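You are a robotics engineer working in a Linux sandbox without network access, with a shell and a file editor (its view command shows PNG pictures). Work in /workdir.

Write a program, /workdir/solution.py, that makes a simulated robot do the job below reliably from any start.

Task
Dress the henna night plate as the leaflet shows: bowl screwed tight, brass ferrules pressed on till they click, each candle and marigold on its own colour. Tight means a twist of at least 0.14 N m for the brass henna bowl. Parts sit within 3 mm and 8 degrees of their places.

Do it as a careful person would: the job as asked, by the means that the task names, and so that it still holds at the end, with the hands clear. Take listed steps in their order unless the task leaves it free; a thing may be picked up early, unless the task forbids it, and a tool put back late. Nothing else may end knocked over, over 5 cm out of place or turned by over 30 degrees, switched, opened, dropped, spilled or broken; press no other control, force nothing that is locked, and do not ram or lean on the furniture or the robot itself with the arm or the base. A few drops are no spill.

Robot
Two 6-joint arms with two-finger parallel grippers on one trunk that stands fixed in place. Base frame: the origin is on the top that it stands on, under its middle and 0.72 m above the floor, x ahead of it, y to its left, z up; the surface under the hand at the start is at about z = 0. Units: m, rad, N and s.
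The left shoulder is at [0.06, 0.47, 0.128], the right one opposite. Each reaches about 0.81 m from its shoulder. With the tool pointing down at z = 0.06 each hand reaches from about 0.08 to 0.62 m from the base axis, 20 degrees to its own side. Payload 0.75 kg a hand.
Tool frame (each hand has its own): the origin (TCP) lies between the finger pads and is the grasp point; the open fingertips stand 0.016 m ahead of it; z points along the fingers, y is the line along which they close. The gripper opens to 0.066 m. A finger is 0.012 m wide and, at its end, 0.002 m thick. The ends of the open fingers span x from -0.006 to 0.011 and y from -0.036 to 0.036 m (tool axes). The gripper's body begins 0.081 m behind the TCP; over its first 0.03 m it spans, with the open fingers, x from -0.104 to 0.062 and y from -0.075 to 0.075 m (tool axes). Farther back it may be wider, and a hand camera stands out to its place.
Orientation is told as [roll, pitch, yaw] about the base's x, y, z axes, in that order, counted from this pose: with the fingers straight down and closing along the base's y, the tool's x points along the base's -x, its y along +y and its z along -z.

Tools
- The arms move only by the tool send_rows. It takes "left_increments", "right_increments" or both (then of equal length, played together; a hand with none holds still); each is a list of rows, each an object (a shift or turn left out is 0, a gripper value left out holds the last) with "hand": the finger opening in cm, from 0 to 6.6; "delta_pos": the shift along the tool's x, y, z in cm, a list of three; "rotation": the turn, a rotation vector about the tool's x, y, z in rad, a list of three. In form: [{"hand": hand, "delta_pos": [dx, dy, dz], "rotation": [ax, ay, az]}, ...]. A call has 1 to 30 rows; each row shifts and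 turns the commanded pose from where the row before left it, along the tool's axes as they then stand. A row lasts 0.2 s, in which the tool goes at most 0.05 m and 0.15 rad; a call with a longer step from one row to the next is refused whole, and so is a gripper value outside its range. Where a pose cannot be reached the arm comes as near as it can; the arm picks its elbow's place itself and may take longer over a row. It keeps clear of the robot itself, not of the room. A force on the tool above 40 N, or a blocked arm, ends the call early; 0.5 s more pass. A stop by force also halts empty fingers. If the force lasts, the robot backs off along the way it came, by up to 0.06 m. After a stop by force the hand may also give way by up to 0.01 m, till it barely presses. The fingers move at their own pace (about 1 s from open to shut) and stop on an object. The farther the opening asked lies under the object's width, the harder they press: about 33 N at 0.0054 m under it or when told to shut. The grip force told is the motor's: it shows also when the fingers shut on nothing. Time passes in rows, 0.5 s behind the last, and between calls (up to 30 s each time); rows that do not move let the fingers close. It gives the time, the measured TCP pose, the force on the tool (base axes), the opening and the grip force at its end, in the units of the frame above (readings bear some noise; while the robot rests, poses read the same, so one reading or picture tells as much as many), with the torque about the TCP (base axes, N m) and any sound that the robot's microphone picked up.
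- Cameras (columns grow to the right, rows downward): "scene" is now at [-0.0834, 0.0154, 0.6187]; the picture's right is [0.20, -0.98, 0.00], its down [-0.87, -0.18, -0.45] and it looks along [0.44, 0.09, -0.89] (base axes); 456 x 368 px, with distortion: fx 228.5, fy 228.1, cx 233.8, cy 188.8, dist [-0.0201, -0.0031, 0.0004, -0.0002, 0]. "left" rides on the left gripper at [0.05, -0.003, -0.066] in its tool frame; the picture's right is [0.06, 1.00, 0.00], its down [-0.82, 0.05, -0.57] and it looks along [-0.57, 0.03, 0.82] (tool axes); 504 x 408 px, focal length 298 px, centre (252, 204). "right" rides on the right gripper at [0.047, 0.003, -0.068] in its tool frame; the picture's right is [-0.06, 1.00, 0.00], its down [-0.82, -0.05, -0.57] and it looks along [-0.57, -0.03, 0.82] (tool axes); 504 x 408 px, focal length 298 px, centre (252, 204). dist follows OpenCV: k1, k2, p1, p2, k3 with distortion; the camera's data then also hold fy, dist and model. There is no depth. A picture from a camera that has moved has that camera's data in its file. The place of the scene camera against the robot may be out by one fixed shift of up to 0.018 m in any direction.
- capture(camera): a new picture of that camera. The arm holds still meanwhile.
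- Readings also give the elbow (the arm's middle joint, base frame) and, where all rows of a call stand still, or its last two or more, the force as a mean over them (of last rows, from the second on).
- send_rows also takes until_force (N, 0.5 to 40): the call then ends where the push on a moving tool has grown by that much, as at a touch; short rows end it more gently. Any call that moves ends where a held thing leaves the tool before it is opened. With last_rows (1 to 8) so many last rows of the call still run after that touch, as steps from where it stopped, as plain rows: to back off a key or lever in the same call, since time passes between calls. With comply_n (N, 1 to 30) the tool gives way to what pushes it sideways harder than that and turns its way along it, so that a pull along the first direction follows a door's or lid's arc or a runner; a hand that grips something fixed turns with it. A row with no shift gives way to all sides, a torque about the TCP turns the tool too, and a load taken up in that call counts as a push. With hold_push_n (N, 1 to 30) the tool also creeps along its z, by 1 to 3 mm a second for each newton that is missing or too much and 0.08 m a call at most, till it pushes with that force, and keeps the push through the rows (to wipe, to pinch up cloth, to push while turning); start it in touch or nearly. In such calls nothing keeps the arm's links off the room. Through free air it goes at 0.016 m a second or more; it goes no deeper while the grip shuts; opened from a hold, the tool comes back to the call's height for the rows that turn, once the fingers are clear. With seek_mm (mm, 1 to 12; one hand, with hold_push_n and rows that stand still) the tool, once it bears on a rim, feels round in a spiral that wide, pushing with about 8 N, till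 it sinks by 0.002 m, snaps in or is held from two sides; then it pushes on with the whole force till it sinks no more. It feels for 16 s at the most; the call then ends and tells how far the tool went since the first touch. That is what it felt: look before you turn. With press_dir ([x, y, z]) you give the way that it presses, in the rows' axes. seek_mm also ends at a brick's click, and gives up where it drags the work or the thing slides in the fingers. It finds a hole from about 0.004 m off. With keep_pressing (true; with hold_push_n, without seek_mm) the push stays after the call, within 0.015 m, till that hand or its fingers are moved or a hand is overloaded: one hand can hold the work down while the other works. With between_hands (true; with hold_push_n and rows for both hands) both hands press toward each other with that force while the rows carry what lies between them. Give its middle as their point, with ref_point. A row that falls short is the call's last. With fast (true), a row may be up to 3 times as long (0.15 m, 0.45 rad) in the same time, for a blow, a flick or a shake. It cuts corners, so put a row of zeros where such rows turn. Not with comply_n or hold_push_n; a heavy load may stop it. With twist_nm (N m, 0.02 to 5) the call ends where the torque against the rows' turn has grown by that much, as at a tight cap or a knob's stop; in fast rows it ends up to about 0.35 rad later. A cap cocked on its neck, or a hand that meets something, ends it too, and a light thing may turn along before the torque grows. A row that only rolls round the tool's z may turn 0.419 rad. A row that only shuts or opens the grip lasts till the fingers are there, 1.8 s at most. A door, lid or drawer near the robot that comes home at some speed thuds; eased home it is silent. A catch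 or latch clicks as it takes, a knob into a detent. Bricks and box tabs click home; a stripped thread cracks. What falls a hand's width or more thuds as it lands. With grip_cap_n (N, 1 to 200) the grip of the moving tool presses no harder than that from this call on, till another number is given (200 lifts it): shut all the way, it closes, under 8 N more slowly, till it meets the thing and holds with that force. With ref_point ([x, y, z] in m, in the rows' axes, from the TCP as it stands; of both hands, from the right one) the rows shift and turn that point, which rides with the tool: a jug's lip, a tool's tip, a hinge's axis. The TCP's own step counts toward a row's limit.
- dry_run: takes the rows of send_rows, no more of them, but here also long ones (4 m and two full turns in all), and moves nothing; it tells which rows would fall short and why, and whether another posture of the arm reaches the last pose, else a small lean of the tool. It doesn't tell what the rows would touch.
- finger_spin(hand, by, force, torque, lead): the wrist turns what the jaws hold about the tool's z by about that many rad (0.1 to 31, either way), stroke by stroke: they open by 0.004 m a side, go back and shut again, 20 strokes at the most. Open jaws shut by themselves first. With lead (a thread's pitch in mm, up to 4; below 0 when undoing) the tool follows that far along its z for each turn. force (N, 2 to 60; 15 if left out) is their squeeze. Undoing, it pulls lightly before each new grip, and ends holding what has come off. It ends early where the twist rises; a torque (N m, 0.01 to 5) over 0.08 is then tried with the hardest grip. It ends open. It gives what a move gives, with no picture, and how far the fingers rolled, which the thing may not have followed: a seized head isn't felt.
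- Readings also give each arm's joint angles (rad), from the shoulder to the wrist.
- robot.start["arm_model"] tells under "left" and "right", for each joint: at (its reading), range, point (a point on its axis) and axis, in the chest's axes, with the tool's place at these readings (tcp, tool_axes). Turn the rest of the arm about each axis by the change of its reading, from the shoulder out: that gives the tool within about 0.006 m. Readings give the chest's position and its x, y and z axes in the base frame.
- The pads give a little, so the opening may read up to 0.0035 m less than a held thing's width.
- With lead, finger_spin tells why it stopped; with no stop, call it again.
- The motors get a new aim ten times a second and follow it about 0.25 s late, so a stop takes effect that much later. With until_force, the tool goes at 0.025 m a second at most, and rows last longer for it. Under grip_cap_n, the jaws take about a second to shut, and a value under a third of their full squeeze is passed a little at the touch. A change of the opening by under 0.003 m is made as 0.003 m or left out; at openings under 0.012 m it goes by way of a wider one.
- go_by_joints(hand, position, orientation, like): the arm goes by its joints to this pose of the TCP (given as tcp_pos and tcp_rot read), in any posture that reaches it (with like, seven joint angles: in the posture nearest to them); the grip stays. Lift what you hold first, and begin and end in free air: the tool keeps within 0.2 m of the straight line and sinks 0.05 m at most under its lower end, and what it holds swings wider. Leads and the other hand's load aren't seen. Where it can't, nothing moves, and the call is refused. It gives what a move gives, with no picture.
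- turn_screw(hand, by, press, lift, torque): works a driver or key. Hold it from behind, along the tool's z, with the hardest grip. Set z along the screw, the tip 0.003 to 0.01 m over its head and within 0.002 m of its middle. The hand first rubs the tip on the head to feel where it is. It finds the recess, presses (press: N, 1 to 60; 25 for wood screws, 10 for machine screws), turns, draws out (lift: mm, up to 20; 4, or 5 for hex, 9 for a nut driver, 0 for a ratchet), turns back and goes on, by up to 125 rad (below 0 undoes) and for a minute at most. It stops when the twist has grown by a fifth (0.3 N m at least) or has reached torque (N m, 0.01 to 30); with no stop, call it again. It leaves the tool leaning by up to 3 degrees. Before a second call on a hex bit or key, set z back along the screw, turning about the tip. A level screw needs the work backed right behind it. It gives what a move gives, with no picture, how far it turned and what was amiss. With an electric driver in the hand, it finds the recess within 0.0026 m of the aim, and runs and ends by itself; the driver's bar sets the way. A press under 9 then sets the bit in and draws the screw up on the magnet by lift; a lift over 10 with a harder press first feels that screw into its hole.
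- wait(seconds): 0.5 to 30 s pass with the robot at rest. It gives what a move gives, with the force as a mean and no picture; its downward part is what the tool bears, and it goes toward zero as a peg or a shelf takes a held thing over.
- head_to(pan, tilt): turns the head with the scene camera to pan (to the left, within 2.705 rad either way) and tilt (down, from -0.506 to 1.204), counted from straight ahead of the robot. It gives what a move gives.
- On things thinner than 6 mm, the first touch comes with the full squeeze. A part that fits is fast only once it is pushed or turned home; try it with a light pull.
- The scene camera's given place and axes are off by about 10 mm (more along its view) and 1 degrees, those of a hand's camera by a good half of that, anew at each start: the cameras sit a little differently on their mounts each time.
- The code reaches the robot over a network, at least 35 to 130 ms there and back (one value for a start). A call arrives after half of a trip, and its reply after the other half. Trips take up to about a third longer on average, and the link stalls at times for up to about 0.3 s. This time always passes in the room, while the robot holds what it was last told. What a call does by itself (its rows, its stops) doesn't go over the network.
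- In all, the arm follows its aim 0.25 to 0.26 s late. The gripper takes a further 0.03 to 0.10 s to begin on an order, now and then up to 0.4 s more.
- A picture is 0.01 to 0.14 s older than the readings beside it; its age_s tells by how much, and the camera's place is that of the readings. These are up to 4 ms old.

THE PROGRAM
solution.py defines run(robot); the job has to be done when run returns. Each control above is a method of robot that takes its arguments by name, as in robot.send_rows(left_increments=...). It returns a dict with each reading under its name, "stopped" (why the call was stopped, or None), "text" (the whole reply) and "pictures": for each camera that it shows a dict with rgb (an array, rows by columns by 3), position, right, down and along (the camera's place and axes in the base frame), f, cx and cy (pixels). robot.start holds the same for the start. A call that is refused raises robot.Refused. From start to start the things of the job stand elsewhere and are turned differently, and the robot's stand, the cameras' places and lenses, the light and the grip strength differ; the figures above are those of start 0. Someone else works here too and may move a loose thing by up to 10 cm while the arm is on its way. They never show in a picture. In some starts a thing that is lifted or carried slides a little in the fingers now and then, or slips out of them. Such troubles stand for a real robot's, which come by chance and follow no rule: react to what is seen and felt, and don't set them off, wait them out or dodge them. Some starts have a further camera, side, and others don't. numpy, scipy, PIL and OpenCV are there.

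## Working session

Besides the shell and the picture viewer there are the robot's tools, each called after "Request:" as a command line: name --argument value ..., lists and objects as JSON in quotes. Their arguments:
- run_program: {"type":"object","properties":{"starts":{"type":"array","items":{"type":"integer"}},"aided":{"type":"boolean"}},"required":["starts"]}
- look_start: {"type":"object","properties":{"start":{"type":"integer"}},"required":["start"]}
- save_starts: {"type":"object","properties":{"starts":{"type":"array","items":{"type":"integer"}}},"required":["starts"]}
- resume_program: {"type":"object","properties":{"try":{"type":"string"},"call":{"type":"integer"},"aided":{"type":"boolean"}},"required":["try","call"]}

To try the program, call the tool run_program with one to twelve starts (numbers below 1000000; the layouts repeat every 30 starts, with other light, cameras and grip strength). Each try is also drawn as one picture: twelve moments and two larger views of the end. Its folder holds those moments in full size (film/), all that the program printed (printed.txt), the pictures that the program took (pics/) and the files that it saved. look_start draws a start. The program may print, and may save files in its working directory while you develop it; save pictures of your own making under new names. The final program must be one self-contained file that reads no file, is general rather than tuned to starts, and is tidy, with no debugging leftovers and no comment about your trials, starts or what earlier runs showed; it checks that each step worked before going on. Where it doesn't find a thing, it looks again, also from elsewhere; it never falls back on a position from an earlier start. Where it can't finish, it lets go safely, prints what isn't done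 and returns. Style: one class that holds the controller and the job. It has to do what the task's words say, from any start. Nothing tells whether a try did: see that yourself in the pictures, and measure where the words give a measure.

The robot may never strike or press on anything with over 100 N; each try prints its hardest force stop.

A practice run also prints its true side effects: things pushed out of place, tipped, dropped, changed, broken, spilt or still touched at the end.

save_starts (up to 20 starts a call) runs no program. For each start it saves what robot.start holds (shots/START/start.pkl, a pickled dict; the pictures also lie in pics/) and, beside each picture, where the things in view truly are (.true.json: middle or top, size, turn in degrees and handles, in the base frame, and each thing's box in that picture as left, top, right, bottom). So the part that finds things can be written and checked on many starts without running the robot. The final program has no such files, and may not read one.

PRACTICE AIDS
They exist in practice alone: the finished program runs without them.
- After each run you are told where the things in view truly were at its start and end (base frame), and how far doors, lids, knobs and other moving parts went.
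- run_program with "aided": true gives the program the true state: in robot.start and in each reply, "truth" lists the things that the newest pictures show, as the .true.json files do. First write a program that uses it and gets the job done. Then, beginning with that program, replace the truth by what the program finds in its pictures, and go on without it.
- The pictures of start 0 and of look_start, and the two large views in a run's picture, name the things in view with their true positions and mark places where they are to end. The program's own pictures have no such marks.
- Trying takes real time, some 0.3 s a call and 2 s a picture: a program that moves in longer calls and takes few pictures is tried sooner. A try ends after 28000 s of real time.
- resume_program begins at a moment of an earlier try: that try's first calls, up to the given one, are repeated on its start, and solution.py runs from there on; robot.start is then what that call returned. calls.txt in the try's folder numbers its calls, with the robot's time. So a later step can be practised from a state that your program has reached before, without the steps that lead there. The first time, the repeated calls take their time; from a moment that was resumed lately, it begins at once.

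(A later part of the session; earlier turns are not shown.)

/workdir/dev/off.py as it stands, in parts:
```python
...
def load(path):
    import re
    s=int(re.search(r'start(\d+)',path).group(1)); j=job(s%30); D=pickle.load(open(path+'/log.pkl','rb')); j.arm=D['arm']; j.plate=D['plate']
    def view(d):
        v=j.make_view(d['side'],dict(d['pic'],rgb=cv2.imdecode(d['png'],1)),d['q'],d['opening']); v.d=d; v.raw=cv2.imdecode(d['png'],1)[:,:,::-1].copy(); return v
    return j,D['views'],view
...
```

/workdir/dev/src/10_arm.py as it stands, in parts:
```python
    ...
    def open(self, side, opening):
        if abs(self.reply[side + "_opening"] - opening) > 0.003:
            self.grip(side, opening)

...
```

```bash
cd /workdir && cat dev/dbg.py dev/x.py dev/e8.py dev/e9.py dev/sv.py dev/off.py; ls runs | tail -40
```

```text
import pickle, time, traceback
np.set_printoptions(precision=4, suppress=True, linewidth=200)
RESUME=None
class Dbg(HennaPlate):
    """development wrapper: logs pictures and calls"""
    def __init__(s,robot):
        s.views=[]; s.tag=''; s.out=open('dbg.txt','w'); s.ncall=0; s.truth=robot.start.get('truth'); s.things={}
        if RESUME:
            import base64,zlib
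            s.__dict__.update(pickle.loads(zlib.decompress(base64.b64decode(RESUME)))); s.robot=robot
        else: super().__init__(robot)
    def checkpoint(s,name=''):
        d={k:v for k,v in s.__dict__.items() if k not in('views','out','robot','surveyed')}; d['reply']={k:v for k,v in s.reply.items() if k not in('pictures',)}
        pickle.dump(d,open('ck%d.pkl'%s.ncall,'wb')); s.say('CHECKPOINT',name)
    def say(s,*a): print('#%d t%.0f'%(s.ncall,s.reply['t']),*a,file=s.out,flush=True)
    def call(s,name,**k):
        s.ncall+=1; r=super().call(name,**k)
        extra=[l for l in r['text'].split('\n') if not l.startswith(('t:','left_','right_','chest','head','left joints','right joints','stops so far'))]
        if extra: s.say('TEXT',name,extra)
        return r
    def look(s,side):
        s.ncall+=1; r=s.robot.capture(camera=side); p=r['pictures'][side]; s.truth=r.get('truth')
        a=s.arm[side]
        s.views.append(dict(n=s.ncall,tag=s.tag,side=side,pic={k:p[k] for k in('f','cx','cy')},png=cv2.imencode('.png',np.asarray(p['rgb']))[1],q=s.joints(side),opening=s.reply[side+'_opening'],truth=s.truth,other=s.joints(OTHER[side]),held=None if a.held is None else (a.held.kind,a.held.colour,a.held.in_hand.copy()),plate=s.plate,parts=[(x.kind,x.colour,x.pose.copy()) for x in s.parts if x.pose is not None]))
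        v=s.make_view(side,p,s.joints(side),s.reply[side+'_opening']); v.n=s.ncall; return v
    def dump(s):
        for a in s.arm.values(): a.held=None
        pickle.dump(dict(views=s.views,arm=s.arm,plate=s.plate),open('log.pkl','wb'))
    def state(s,side,tag=''):
        T=s.tool(side); r=s.reply; h=s.arm[side].held
        s.say(tag,side[0],np.round(1000*T[:3,3],1) if h is None else 'foot '+str(np.round(1000*(T@h.in_hand)[:3,3],1)),'roll %.2f'%s.joints(side)[5],'F',r[side+'_force'],'M',r[side+'_moment'],'op',r[side+'_opening'],r[side+'_grasp_force'],(r['stopped'] or '')[:40])
    def true(s,name,near):
        c=[t for t in s.truth or [] if name in t['name']]
        if not c: return None
        t=min(c,key=lambda t:np.linalg.norm(np.array(t['centre'])-near[:3])); return t['centre'],t['yaw'],t['tilt']
def guarded(f):
    def run(robot):
        j=Dbg(robot)
        try: f(j)
        except Exception: j.say(traceback.format_exc()); print('EXC',traceback.format_exc()[-300:])
        finally: j.dump()
    return run

# experiment helpers
def raw(j,s,rows,**k):
    j.call('send_rows',**{s+'_increments':rows},**k); j.state(s,'raw')
def resync(j,s): j.jump(s,j.joints(s))
def over(j,s,place,height):
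    seat=lambda h: j.plate@frame(place+h*UP)
    j.bring_over(s,seat(height),0.02)
    for k in range(2):
        j.tag='over'; v=j.see_held(s); pl=j.fit_plate(v,j.plate)
        if pl is not None: j.say('plate',np.round(1000*(pl[:3,3]-j.plate[:3,3]),1),v.dots); j.plate=pl
        j.settle(s,j.lower(s,seat(height)),0.0004)
    rel(j,s,place,'over')
def rel(j,s,place,tag=''):
    h=j.arm[s].held; p=inverse(j.plate)@j.tool(s)@h.in_hand; r=j.reply
    j.say(tag,'rel',np.round(1000*(p[:3,3]-place),1),np.round(np.degrees(p[:2,2]),1),'roll %.2f'%j.joints(s)[5],'F',r[s+'_force'],'M',r[s+'_moment'],'op',r[s+'_opening'],(r['stopped'] or '')[:60])
def descend(j,s,place,z0,z1,step=0.002,off=(0,0,0)):
    for z in np.arange(z0,z1-1e-6,-step):
        j.lower(s,j.plate@frame(place+z*UP+off),touching=True); rel(j,s,place,'z%.0f'%(z*1000))
def fetch(j,part,seat):
    for k in range(4):
        j.locate(part); m=j.plan(part,seat); j.say('plan',part.kind,m.side,m.angle,round(m.spin,2),round(m.cost,2),None if m.stop is None else (m.stop[:3,3],m.stop[:3,2]))
        j.pick(part,m)
        if m.stop is None: return m.side
        j.set_down(m.side,m.stop)
def check(j,s,tag=''):
    j.tag=tag; v=j.look(s); b=j.parts[0]; pl=j.fit_plate(v,j.plate)
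    if pl is not None: j.plate=pl
    old=j.plate@frame(0.002*UP); pose,q=j.refit(v,b,old,lambda p:np.r_[(p[:3,3]-old[:3,3])/0.003,p[:2,2]/0.02]); b.pose=pose
    j.say(tag,'bowl',None if pl is None else np.round(1000*(inverse(pl)@pose)[:3,3],1),round(q,2),'in tool',np.round(1000*carry(inverse(v.tool)@pose,0.041*UP),1),'plate',None if pl is None else (np.round(1000*pl[:3,3],1).tolist(),round(float(np.degrees(np.arctan2(pl[1,0],pl[0,0]))),1),v.dots),j.true('bowl',j.plate[:3,3]),j.true('plate',j.plate[:3,3]))
def verify(j,s,part,place):
    j.tag='verify'; v=j.look(s); pl=j.fit_plate(v,j.plate)
    if pl is not None: j.plate=pl
    j.see_standing(v,part); p=inverse(j.plate)@part.pose
    j.say('verify',np.round(1000*(p[:3,3]-place),1),np.round(np.degrees(p[:2,2]),1),v.dots,j.true(part.kind,part.pose[:3,3]),j.true('plate',j.plate[:3,3]))
@guarded
def run(j):
    j.get_ready(); j.say('ready',j.plate[:3,3]); j.tag='survey'; j.survey(); j.tag=''
    j.say('leaflet',None if j.leaflet is None else j.leaflet[:3,3],j.blocks)
    for p in j.parts: j.say(p.kind,p.colour,None if p.pose is None else (j.middle(p.kind,p.pose).round(3),round(np.degrees(np.arccos(p.pose[2,2])))))
    j.checkpoint('surveyed')
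    for kind,place in (('bowl',np.zeros(3)),('ferrule',FLOWERS[1]),('marigold',FLOWERS[0]),('candle',FLOWERS[1])):
        part=[p for p in j.parts if p.kind==kind][0]
        try:
            s=fetch(j,part,j.plate@frame(place+(kind!='bowl')*0.01*UP)); j.checkpoint('holding '+kind)
            j.set_down(s,j.resting(kind,j.free_spots(j.room(s,alone=True),part.pose[:3,3]*[1,1,0])[0])); j.inspect(part)
        except Trouble as e:
            j.say('TROUBLE',e); print('TROUBLE',kind,e); return
def put(j,part,i,entry,end):
    c=FLOWERS[i]; s=fetch(j,part,j.plate@frame(c+(entry-0.012)*UP)); j.bring_over(s,j.plate@frame(c+entry*UP),0.02)
    for z in (0.012,0.006,0.003):
        j.tag='over'; v=j.see_held(s); pl=j.fit_plate(v,j.plate)
        if pl is not None: j.say('plate',np.round(1000*(pl[:3,3]-j.plate[:3,3]),1),v.dots); j.plate=pl
        j.settle(s,j.tool_for(part.in_hand,j.plate@frame(c+(entry+z)*UP),j.tool(s)),0.0006,1 if z>0.004 else 4); rel(j,s,c)
    j.checkpoint('over')
    for z in np.arange(entry,end,-0.003):
        j.nudge(s,j.tool_for(part.in_hand,j.plate@frame(c+z*UP),j.tool(s)),True); rel(j,s,c,'z%.0f'%(z*1000))
        if j.reply[s+'_force'][2]>11: break
    j.see_held(s); j.let_go(s); verify(j,s,part,c)
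@guarded
def run(j):
    put(j,[p for p in j.parts if p.colour=='pink'][0],2,0.017,-0.01)
    put(j,[p for p in j.parts if p.colour=='red'][0],1,0.034,0.0)
# sv.py run n1 n2 ... : show logged views (with held / nearest part overlay)
exec(open('/workdir/dev/off.py').read())
j,V,view=load('/workdir/runs/'+sys.argv[1]); a=sys.argv[2:]; ims=[]
sc=float(a.pop(0)[1:]) if a and a[0][0]=='s' else 0.75
if len(a)==1 and '-' in a[0]: lo,hi=map(int,a[0].split('-')); a=[d['n'] for d in V if lo<=d['n']<=hi]
for n in a:
    k=[i for i,d in enumerate(V) if d['n']==int(n)][0]; d=V[k]; v=view(d); im=v.raw.copy()
    todo=[(kind,pose,(255,255,0)) for kind,c,pose in d.get('parts',[]) if not(d['held'] and d['held'][0]==kind and np.linalg.norm(pose[:3,3]-v.tool[:3,3])<0.3)]
    if d['held']: todo.append((d['held'][0],v.tool@d['held'][2],(0,255,0)))
    for kind,pose,col in todo:
        if (pose[:3,3]-v.pose[:3,3])@v.pose[:3,2]>0.04:
            try: pts=j.outline(v,kind,pose)[0]
            except Exception: continue
            for p in j.project(v,carry(pose,pts)).round().astype(int):
                if 0<=p[0]<504 and 0<=p[1]<408: im[p[1],p[0]]=col
    im=im[::-1,::-1].copy(); cv2.putText(im,f"{n} {d['side'][0]} {d['tag']}",(4,400),0,0.6,(0,0,255),2); ims.append(im)
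sheet(ims,min(len(ims),int(1600/504/sc)),scale=sc)
# offline helper: load the class without a robot
import glob,pickle,time,json,sys
exec(''.join(open(f).read() for f in sorted(glob.glob('/workdir/dev/src/[0-8]*.py'))))
np.set_printoptions(precision=4, suppress=True, linewidth=170)
def job(s):
    return HennaPlate(SimpleNamespace(start=pickle.load(open(f'/workdir/shots/{s}/start.pkl','rb'))))
def load(path):
    import re
    s=int(re.search(r'start(\d+)',path).group(1)); j=job(s%30); D=pickle.load(open(path+'/log.pkl','rb')); j.arm=D['arm']; j.plate=D['plate']
    def view(d):
        v=j.make_view(d['side'],dict(d['pic'],rgb=cv2.imdecode(d['png'],1)),d['q'],d['opening']); v.d=d; v.raw=cv2.imdecode(d['png'],1)[:,:,::-1].copy(); return v
    return j,D['views'],view
def sheet(ims,cols,out='/workdir/dev/a.png',scale=1):
    ims=[cv2.resize(i,None,fx=scale,fy=scale,interpolation=cv2.INTER_AREA if scale<1 else cv2.INTER_CUBIC) for i in ims]
    while len(ims)%cols: ims.append(ims[0]*0)
    cv2.imwrite(out,np.vstack([np.hstack(ims[i:i+cols]) for i in range(0,len(ims),cols)]))
def ortho(j,v,origin,a,b,ra,rb,cell,grid=0.01,gamma=0.6):
    """picture resampled on the plane origin+u*a+w*b ; u to the right, w up"""
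    us=np.arange(ra[0],ra[1],cell); ws=np.arange(rb[1],rb[0],-cell)
    P=origin+us[None,:,None]*a+ws[:,None,None]*b
    im=cv2.remap(v.raw,j.project(v,P).astype(np.float32),None,cv2.INTER_CUBIC); im=np.clip((im/255.)**gamma*255,0,255).astype(np.uint8); o=im.copy()
    if grid:
        for u in np.arange(np.ceil(ra[0]/grid),ra[1]/grid)*grid:
            x=int(round((u-ra[0])/cell)); cv2.line(o,(x,0),(x,len(ws)),(255,0,0) if abs(u)>1e-9 else (0,0,255),1); cv2.putText(im,'%d'%round(u*1000),(x+1,10),0,0.3,(0,0,0)); cv2.putText(o,'%d'%round(u*1000),(x+1,10),0,0.3,(0,0,0))
        for w in np.arange(np.ceil(rb[0]/grid),rb[1]/grid)*grid:
            y=int(round((rb[1]-w)/cell)); cv2.line(o,(0,y),(len(us),y),(255,0,0) if abs(w)>1e-9 else (0,0,255),1); cv2.putText(im,'%d'%round(w*1000),(0,y-1),0,0.3,(0,0,0)); cv2.putText(o,'%d'%round(w*1000),(0,y-1),0,0.3,(0,0,0))
    return cv2.addWeighted(im,0.7,o,0.3,0)
def overlay(j,v,part,pose,size=70,scale=2,edges=True):
    c=j.project(v,j.middle(part.kind,pose)); M=np.array([[scale,0,-scale*(c[0]-size)],[0,scale,-scale*(c[1]-size)]],float)
    im=cv2.warpAffine(v.raw,M,(2*size*scale,2*size*scale),flags=cv2.INTER_CUBIC)
    f=cv2.warpAffine(v.free.astype(np.uint8),M,im.shape[:2]); im[f==0,0]=120
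    pts,n=j.outline(v,part.kind,pose)
    for p in j.project(v,carry(pose,pts)): cv2.circle(im,tuple(int(round(x)) for x in M@np.r_[p,1]),1,(255,255,0),-1)
    if edges:
        pts,n,px,w=j.part_edges(v,part,pose,2)
        for p,ww in zip(px,w): cv2.circle(im,tuple(int(round(x)) for x in M@np.r_[p,1]),1,(0,0,255) if ww>0.5 else (255,0,255),-1)
    return im
002_start1
004_start0
005_start0
006_start0
007_start0
007_start1
007_start3
008_start0
009_start0
010_start14
010_start2
010_start22
010_start26
010_start6
010_start8
011_start0
012_start0
013_start0
014_start1
014_start3
014_start4
015_start1
016_start1
017_start1
018_start1
019_start1
020_start1
021_start1
022_start1
023_start1
024_start1
```

View /workdir/start0/pics/000_scene.png

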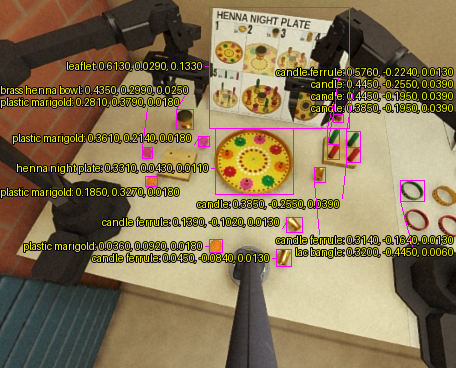

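```bash
cd /workdir && cut -c1-220 runs/024_start1/dbg.txt | tail -80; ls runs/024_start1 | head -30; python3 -c "
import json;d=json.load(open('shots/1/pics/'+[f for f in __import__('os').listdir('shots/1/pics') if 'scene.true' in f][0]));print(json.dumps(d)[:2500])"
```

```text
#234 t356 inspect marigold pink [0.4917 0.3272 0.026 ] -> [0.4916 0.3271 0.0257] [ 0.0011 -0.0008  1.    ] q 0.63 ([0.486, 0.334, 0.018], 156.0, 0)
#234 t356 plan marigold left 30 0.26 0.21 None
#237 t360 standing marigold [ 0.1 -0.  -0.2] [0.006  0.0016 1.    ] q 0.79 col 0.81 low 0.0005
#239 t363 at l [491.4 326.8  30.7] roll 1.23 F [0.8, -0.7, -5.6] M [0.01, -0.05, -0.06] op 0.048 0.1 
#240 t365 shut l [492.8 326.9  32.9] roll 1.22 F [2.5, -0.5, 0.0] M [-0.06, 0.01, 0.02] op 0.0317 16.3 
#242 t366 held marigold [ 4.1 -0.   7.6] [-0.491 -0.003 -0.871] q 0.58 op 0.0314
#244 t373 held marigold [3.8 0.  7.5] [-0.503 -0.002 -0.864] q 0.48 op 0.0314
#244 t373 plate [0.  0.2 0. ] 33
#245 t374  rel [-0.3 -0.3 28.9] [ 0. -0.] roll 0.88 F [0.0, -1.4, 3.1] M [0.14, 0.04, 0.13] op 0.0314 
#246 t374 held marigold [ 3.2 -0.   7.9] [-0.531 -0.002 -0.847] q 0.52 op 0.0314
#246 t374 plate [-0.1  0.  -0.3] 31
#247 t375  rel [ 0.1 -0.3 23.1] [-0.3 -0.2] roll 0.95 F [0.2, -0.9, 3.2] M [0.12, 0.05, 0.07] op 0.0314 
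#248 t375 held marigold [ 3.2 -0.1  8. ] [-0.533 -0.002 -0.846] q 0.49 op 0.0314
#248 t375 plate [-0.1  0.2  0.3] 27
#252 t379  rel [-0.6  0.  20.9] [ 0.2 -0.1] roll 0.98 F [-0.9, 2.7, 2.2] M [0.18, -0.06, 0.08] op 0.0314 
#252 t379 CHECKPOINT over
#253 t380 z17 rel [ 0.   0.2 16.7] [-0.2 -0.2] roll 0.97 F [0.1, -1.6, 3.7] M [0.18, -0.02, 0.05] op 0.0314 
#254 t381 z14 rel [-0.4  0.1 13.7] [-0.2 -0.1] roll 0.98 F [1.2, -0.8, 3.7] M [0.15, -0.01, 0.12] op 0.0314 
#255 t382 z11 rel [-0.6  0.2 10.9] [-0.1 -0.1] roll 0.98 F [1.6, -1.9, 4.1] M [0.12, -0.01, 0.14] op 0.0314 
#256 t382 z8 rel [-0.3  0.2  8.1] [-0.1 -0.1] roll 1.00 F [1.0, -1.8, 3.4] M [0.14, 0.04, 0.16] op 0.0314 
#257 t383 z5 rel [-0.4 -0.1  4.8] [-0.2 -0.2] roll 1.00 F [0.8, -1.2, 3.2] M [0.17, 0.04, 0.13] op 0.0314 
#258 t384 z2 rel [-0.7  0.2  2.2] [-0.1 -0.1] roll 1.01 F [0.1, -0.3, 3.9] M [0.16, 0.06, 0.15] op 0.0314 
#259 t385 z-1 rel [-1.1  0.   2.1] [0.1 0. ] roll 1.02 F [-0.3, -0.2, 6.2] M [0.2, 0.07, 0.14] op 0.0314 
#260 t386 z-4 rel [-2.5 -0.5  1.7] [ 0.5 -0.1] roll 1.03 F [-0.9, 3.0, 12.1] M [0.17, 0.03, 0.15] op 0.0314 
#261 t386 held marigold [ 1.2 -0.2 10.6] [-0.56  -0.    -0.829] q 0.58 op 0.0314
#264 t390 standing marigold [-1.3  0.8  0.6] [ 0.0083 -0.0093  0.9999] q 0.51 col 0.92 low 0.0056
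#264 t390 verify [-2.5 -0.9  1.3] [-0.7 -0.4] 41 ([0.245, 0.033, 0.024], 98.0, 0) ([0.331, 0.055, 0.011], -76.0, 0)
#269 t400 inspect candle red [ 0.3833 -0.2     0.0401] -> [ 0.3825 -0.1995  0.0398] [-0.0003 -0.0023  1.    ] q 0.76 ([0.385, -0.195, 0.039], 180.0, 0)
#269 t400 plan candle right 20 1.05 0.07 None
#272 t407 standing candle [-1.1 -1.5  1.4] [-0.0046 -0.0061  1.    ] q 0.76 col 0.88 low 0.0011
#273 t409 at r [ 381.1 -202.1   66.3] roll -0.61 F [0.7, -0.9, 2.7] M [-0.15, 0.12, 0.07] op 0.0339 0.1 
#274 t410 shut r [ 380.7 -200.7   65.6] roll -0.61 F [2.2, 1.1, 2.8] M [-0.12, 0.11, 0.02] op 0.0166 19.0 
#276 t412 held candle [3.3 0.4 8.9] [-0.322  0.014 -0.947] q 0.65 op 0.0166
#278 t418 held candle [2.8 0.4 9.4] [-0.33   0.009 -0.944] q 0.57 op 0.0166
#279 t419  rel [ 1.2  0.9 45.6] [-0.2 -0.2] roll -0.50 F [7.1, 17.4, 1.3] M [-0.2, -0.02, 0.03] op 0.0166 
#280 t419 held candle [2.7 0.4 9.6] [-0.333  0.007 -0.943] q 0.56 op 0.0166
#281 t420  rel [ 0.8  0.9 40.5] [-0.3 -0.1] roll -0.51 F [6.6, 16.3, 0.2] M [-0.16, 0.12, -0.01] op 0.0166 
#282 t420 held candle [2.4 0.4 9.9] [-0.337  0.007 -0.941] q 0.53 op 0.0166
#286 t424  rel [-0.6  0.1 35.4] [ 0.1 -0.2] roll -0.51 F [0.4, -1.4, 1.2] M [0.17, -0.07, 0.0] op 0.0166 
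#286 t424 CHECKPOINT over
#287 t425 z34 rel [ 0.4  0.2 33.9] [-0.1  0.2] roll -0.51 F [4.7, 9.9, -1.1] M [-0.04, 0.08, 0.01] op 0.0166 
#288 t426 z31 rel [ 0.3  1.  29.1] [ 0.1 -0.1] roll -0.51 F [-1.7, -4.0, 0.7] M [-0.08, -0.02, 0.04] op 0.0166 
#289 t427 z28 rel [ 0.5  0.8 27.2] [ 0.1 -0.2] roll -0.51 F [0.2, 1.8, 2.2] M [-0.2, 0.03, -0.01] op 0.0166 
#290 t428 z25 rel [ 0.3  0.5 23.3] [-0.   0.1] roll -0.52 F [5.7, 16.8, -0.9] M [-0.15, 0.09, 0.03] op 0.0166 
#291 t428 z22 rel [ 0.6  0.3 22.6] [-0.1  0.1] roll -0.52 F [-0.8, -2.7, 2.7] M [-0.19, 0.07, 0.04] op 0.0166 
#292 t429 z19 rel [ 0.4  0.5 17.1] [0.1 0.1] roll -0.52 F [0.1, 2.0, 2.7] M [-0.03, 0.11, 0.02] op 0.0166 
#293 t430 z16 rel [ 0.6  0.6 16. ] [0.1 0.1] roll -0.52 F [-0.9, -0.4, 2.1] M [-0.12, 0.13, 0.03] op 0.0166 
#294 t431 z13 rel [ 2.2 -0.6 15.2] [-0.4  0.1] roll -0.52 F [2.3, 6.9, 11.7] M [-0.34, 0.08, 0.01] op 0.0166 
#295 t431 held candle [ 2.7  0.4 10.2] [-0.422  0.001 -0.907] q 0.48 op 0.0166
#298 t434 standing candle [-0.2 -1.8  1.3] [-0.0014  0.0496  0.9988] q 0.55 col 0.88 low 0.0201
#298 t434 verify [-4.6  1.  16.2] [ 2.7 -0.5] 19 ([0.257, 0.1, 0.021], -51.0, 0) ([0.331, 0.056, 0.011], -76.0, 0)
calls.txt
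ck252.pkl
ck286.pkl
dbg.txt
film
film.png
log.pkl
pics
printed.txt
solution.py
{"time_s": 0.0, "things": [{"name": "henna night plate", "centre": [0.33, 0.058, 0.011], "size": [0.248, 0.248, 0.021], "yaw": -76.0, "tilt": 0, "foot_top_z": [0.0, 0.021], "box": [190, 142, 273, 211]}, {"name": "candle", "centre": [0.385, -0.195, 0.039], "size": [0.018, 0.018, 0.078], "yaw": 180.0, "tilt": 0, "foot_top_z": [0.0, 0.078], "box": [313, 151, 324, 167]}, {"name": "plastic marigold", "centre": [0.024, 0.109, 0.018], "size": [0.034, 0.034, 0.036], "yaw": -53.0, "tilt": 0, "foot_top_z": [0.0, 0.036], "box": [187, 268, 202, 282]}, {"name": "candle", "centre": [0.445, -0.195, 0.039], "size": [0.018, 0.018, 0.078], "yaw": 180.0, "tilt": 0, "foot_top_z": [0.0, 0.078], "box": [312, 136, 323, 152]}, {"name": "plastic marigold", "centre": [0.104, 0.299, 0.018], "size": [0.034, 0.034, 0.036], "yaw": 69.0, "tilt": 0, "foot_top_z": [0.0, 0.036], "box": [121, 228, 135, 241]}, {"name": "candle", "centre": [0.385, -0.255, 0.039], "size": [0.018, 0.018, 0.078], "yaw": 180.0, "tilt": 0, "foot_top_z": [0.0, 0.078], "box": [333, 153, 345, 169]}, {"name": "plastic marigold", "centre": [0.118, 0.207, 0.018], "size": [0.034, 0.034, 0.036], "yaw": -28.0, "tilt": 0, "foot_top_z": [0.0, 0.036], "box": [158, 227, 171, 239]}, {"name": "candle", "centre": [0.445, -0.255, 0.039], "size": [0.018, 0.018, 0.078], "yaw": 180.0, "tilt": 0, "foot_top_z": [0.0, 0.078], "box": [331, 137, 344, 154]}, {"name": "plastic marigold", "centre": [0.486, 0.334, 0.018], "size": [0.034, 0.034, 0.036], "yaw": 156.0, "tilt": 0, "foot_top_z": [0.0, 0.036], "box": [150, 121, 161, 131]}, {"name": "brass henna bowl", "centre": [0.321, 0.372, 0.025], "size": [0.057, 0.057, 0.049], "yaw": -98.0, "tilt": 0, "foot_top_z": [0.0, 0.049], "box":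 [117, 153, 138, 173]}, {"name": "candle ferrule", "centre": [0.243, -0.21, 0.013], "size": [0.027, 0.027, 0.034], "yaw": -83.0, "tilt": 91, "foot_top_z": [0.0, 0.027], "box": [316, 203, 332, 213]}, {"name": "candle ferrule", "centre": [0.208, -0.281, 0.013], "size": [0.027, 0.027, 0.034], "yaw": -150.0, "tilt": 91, "foot_top_z": [0.0, 0.027], "box": [343, 214, 360, 230]}, {"name": "candle ferrule", "centre": [0.143, -0.074, 0.013], "size": [0.027, 0.027, 0.034], "yaw": 41.0, "tilt": 91, "foot_top_z": [0.0, 0.027], "box": [265, 228, 282, 246]}, {"name": "candle ferrule", "centre": [0.048, -0.101, 0.013], "size": [0.027, 0.027, 0.034], "yaw": 27.0, "tilt": 91, "foot_top_z": [0.0, 0.027], "box": [275, 267, 291, 286]}, {"name": "leaflet", "centre": [0.606, 0.051, 0.1
```

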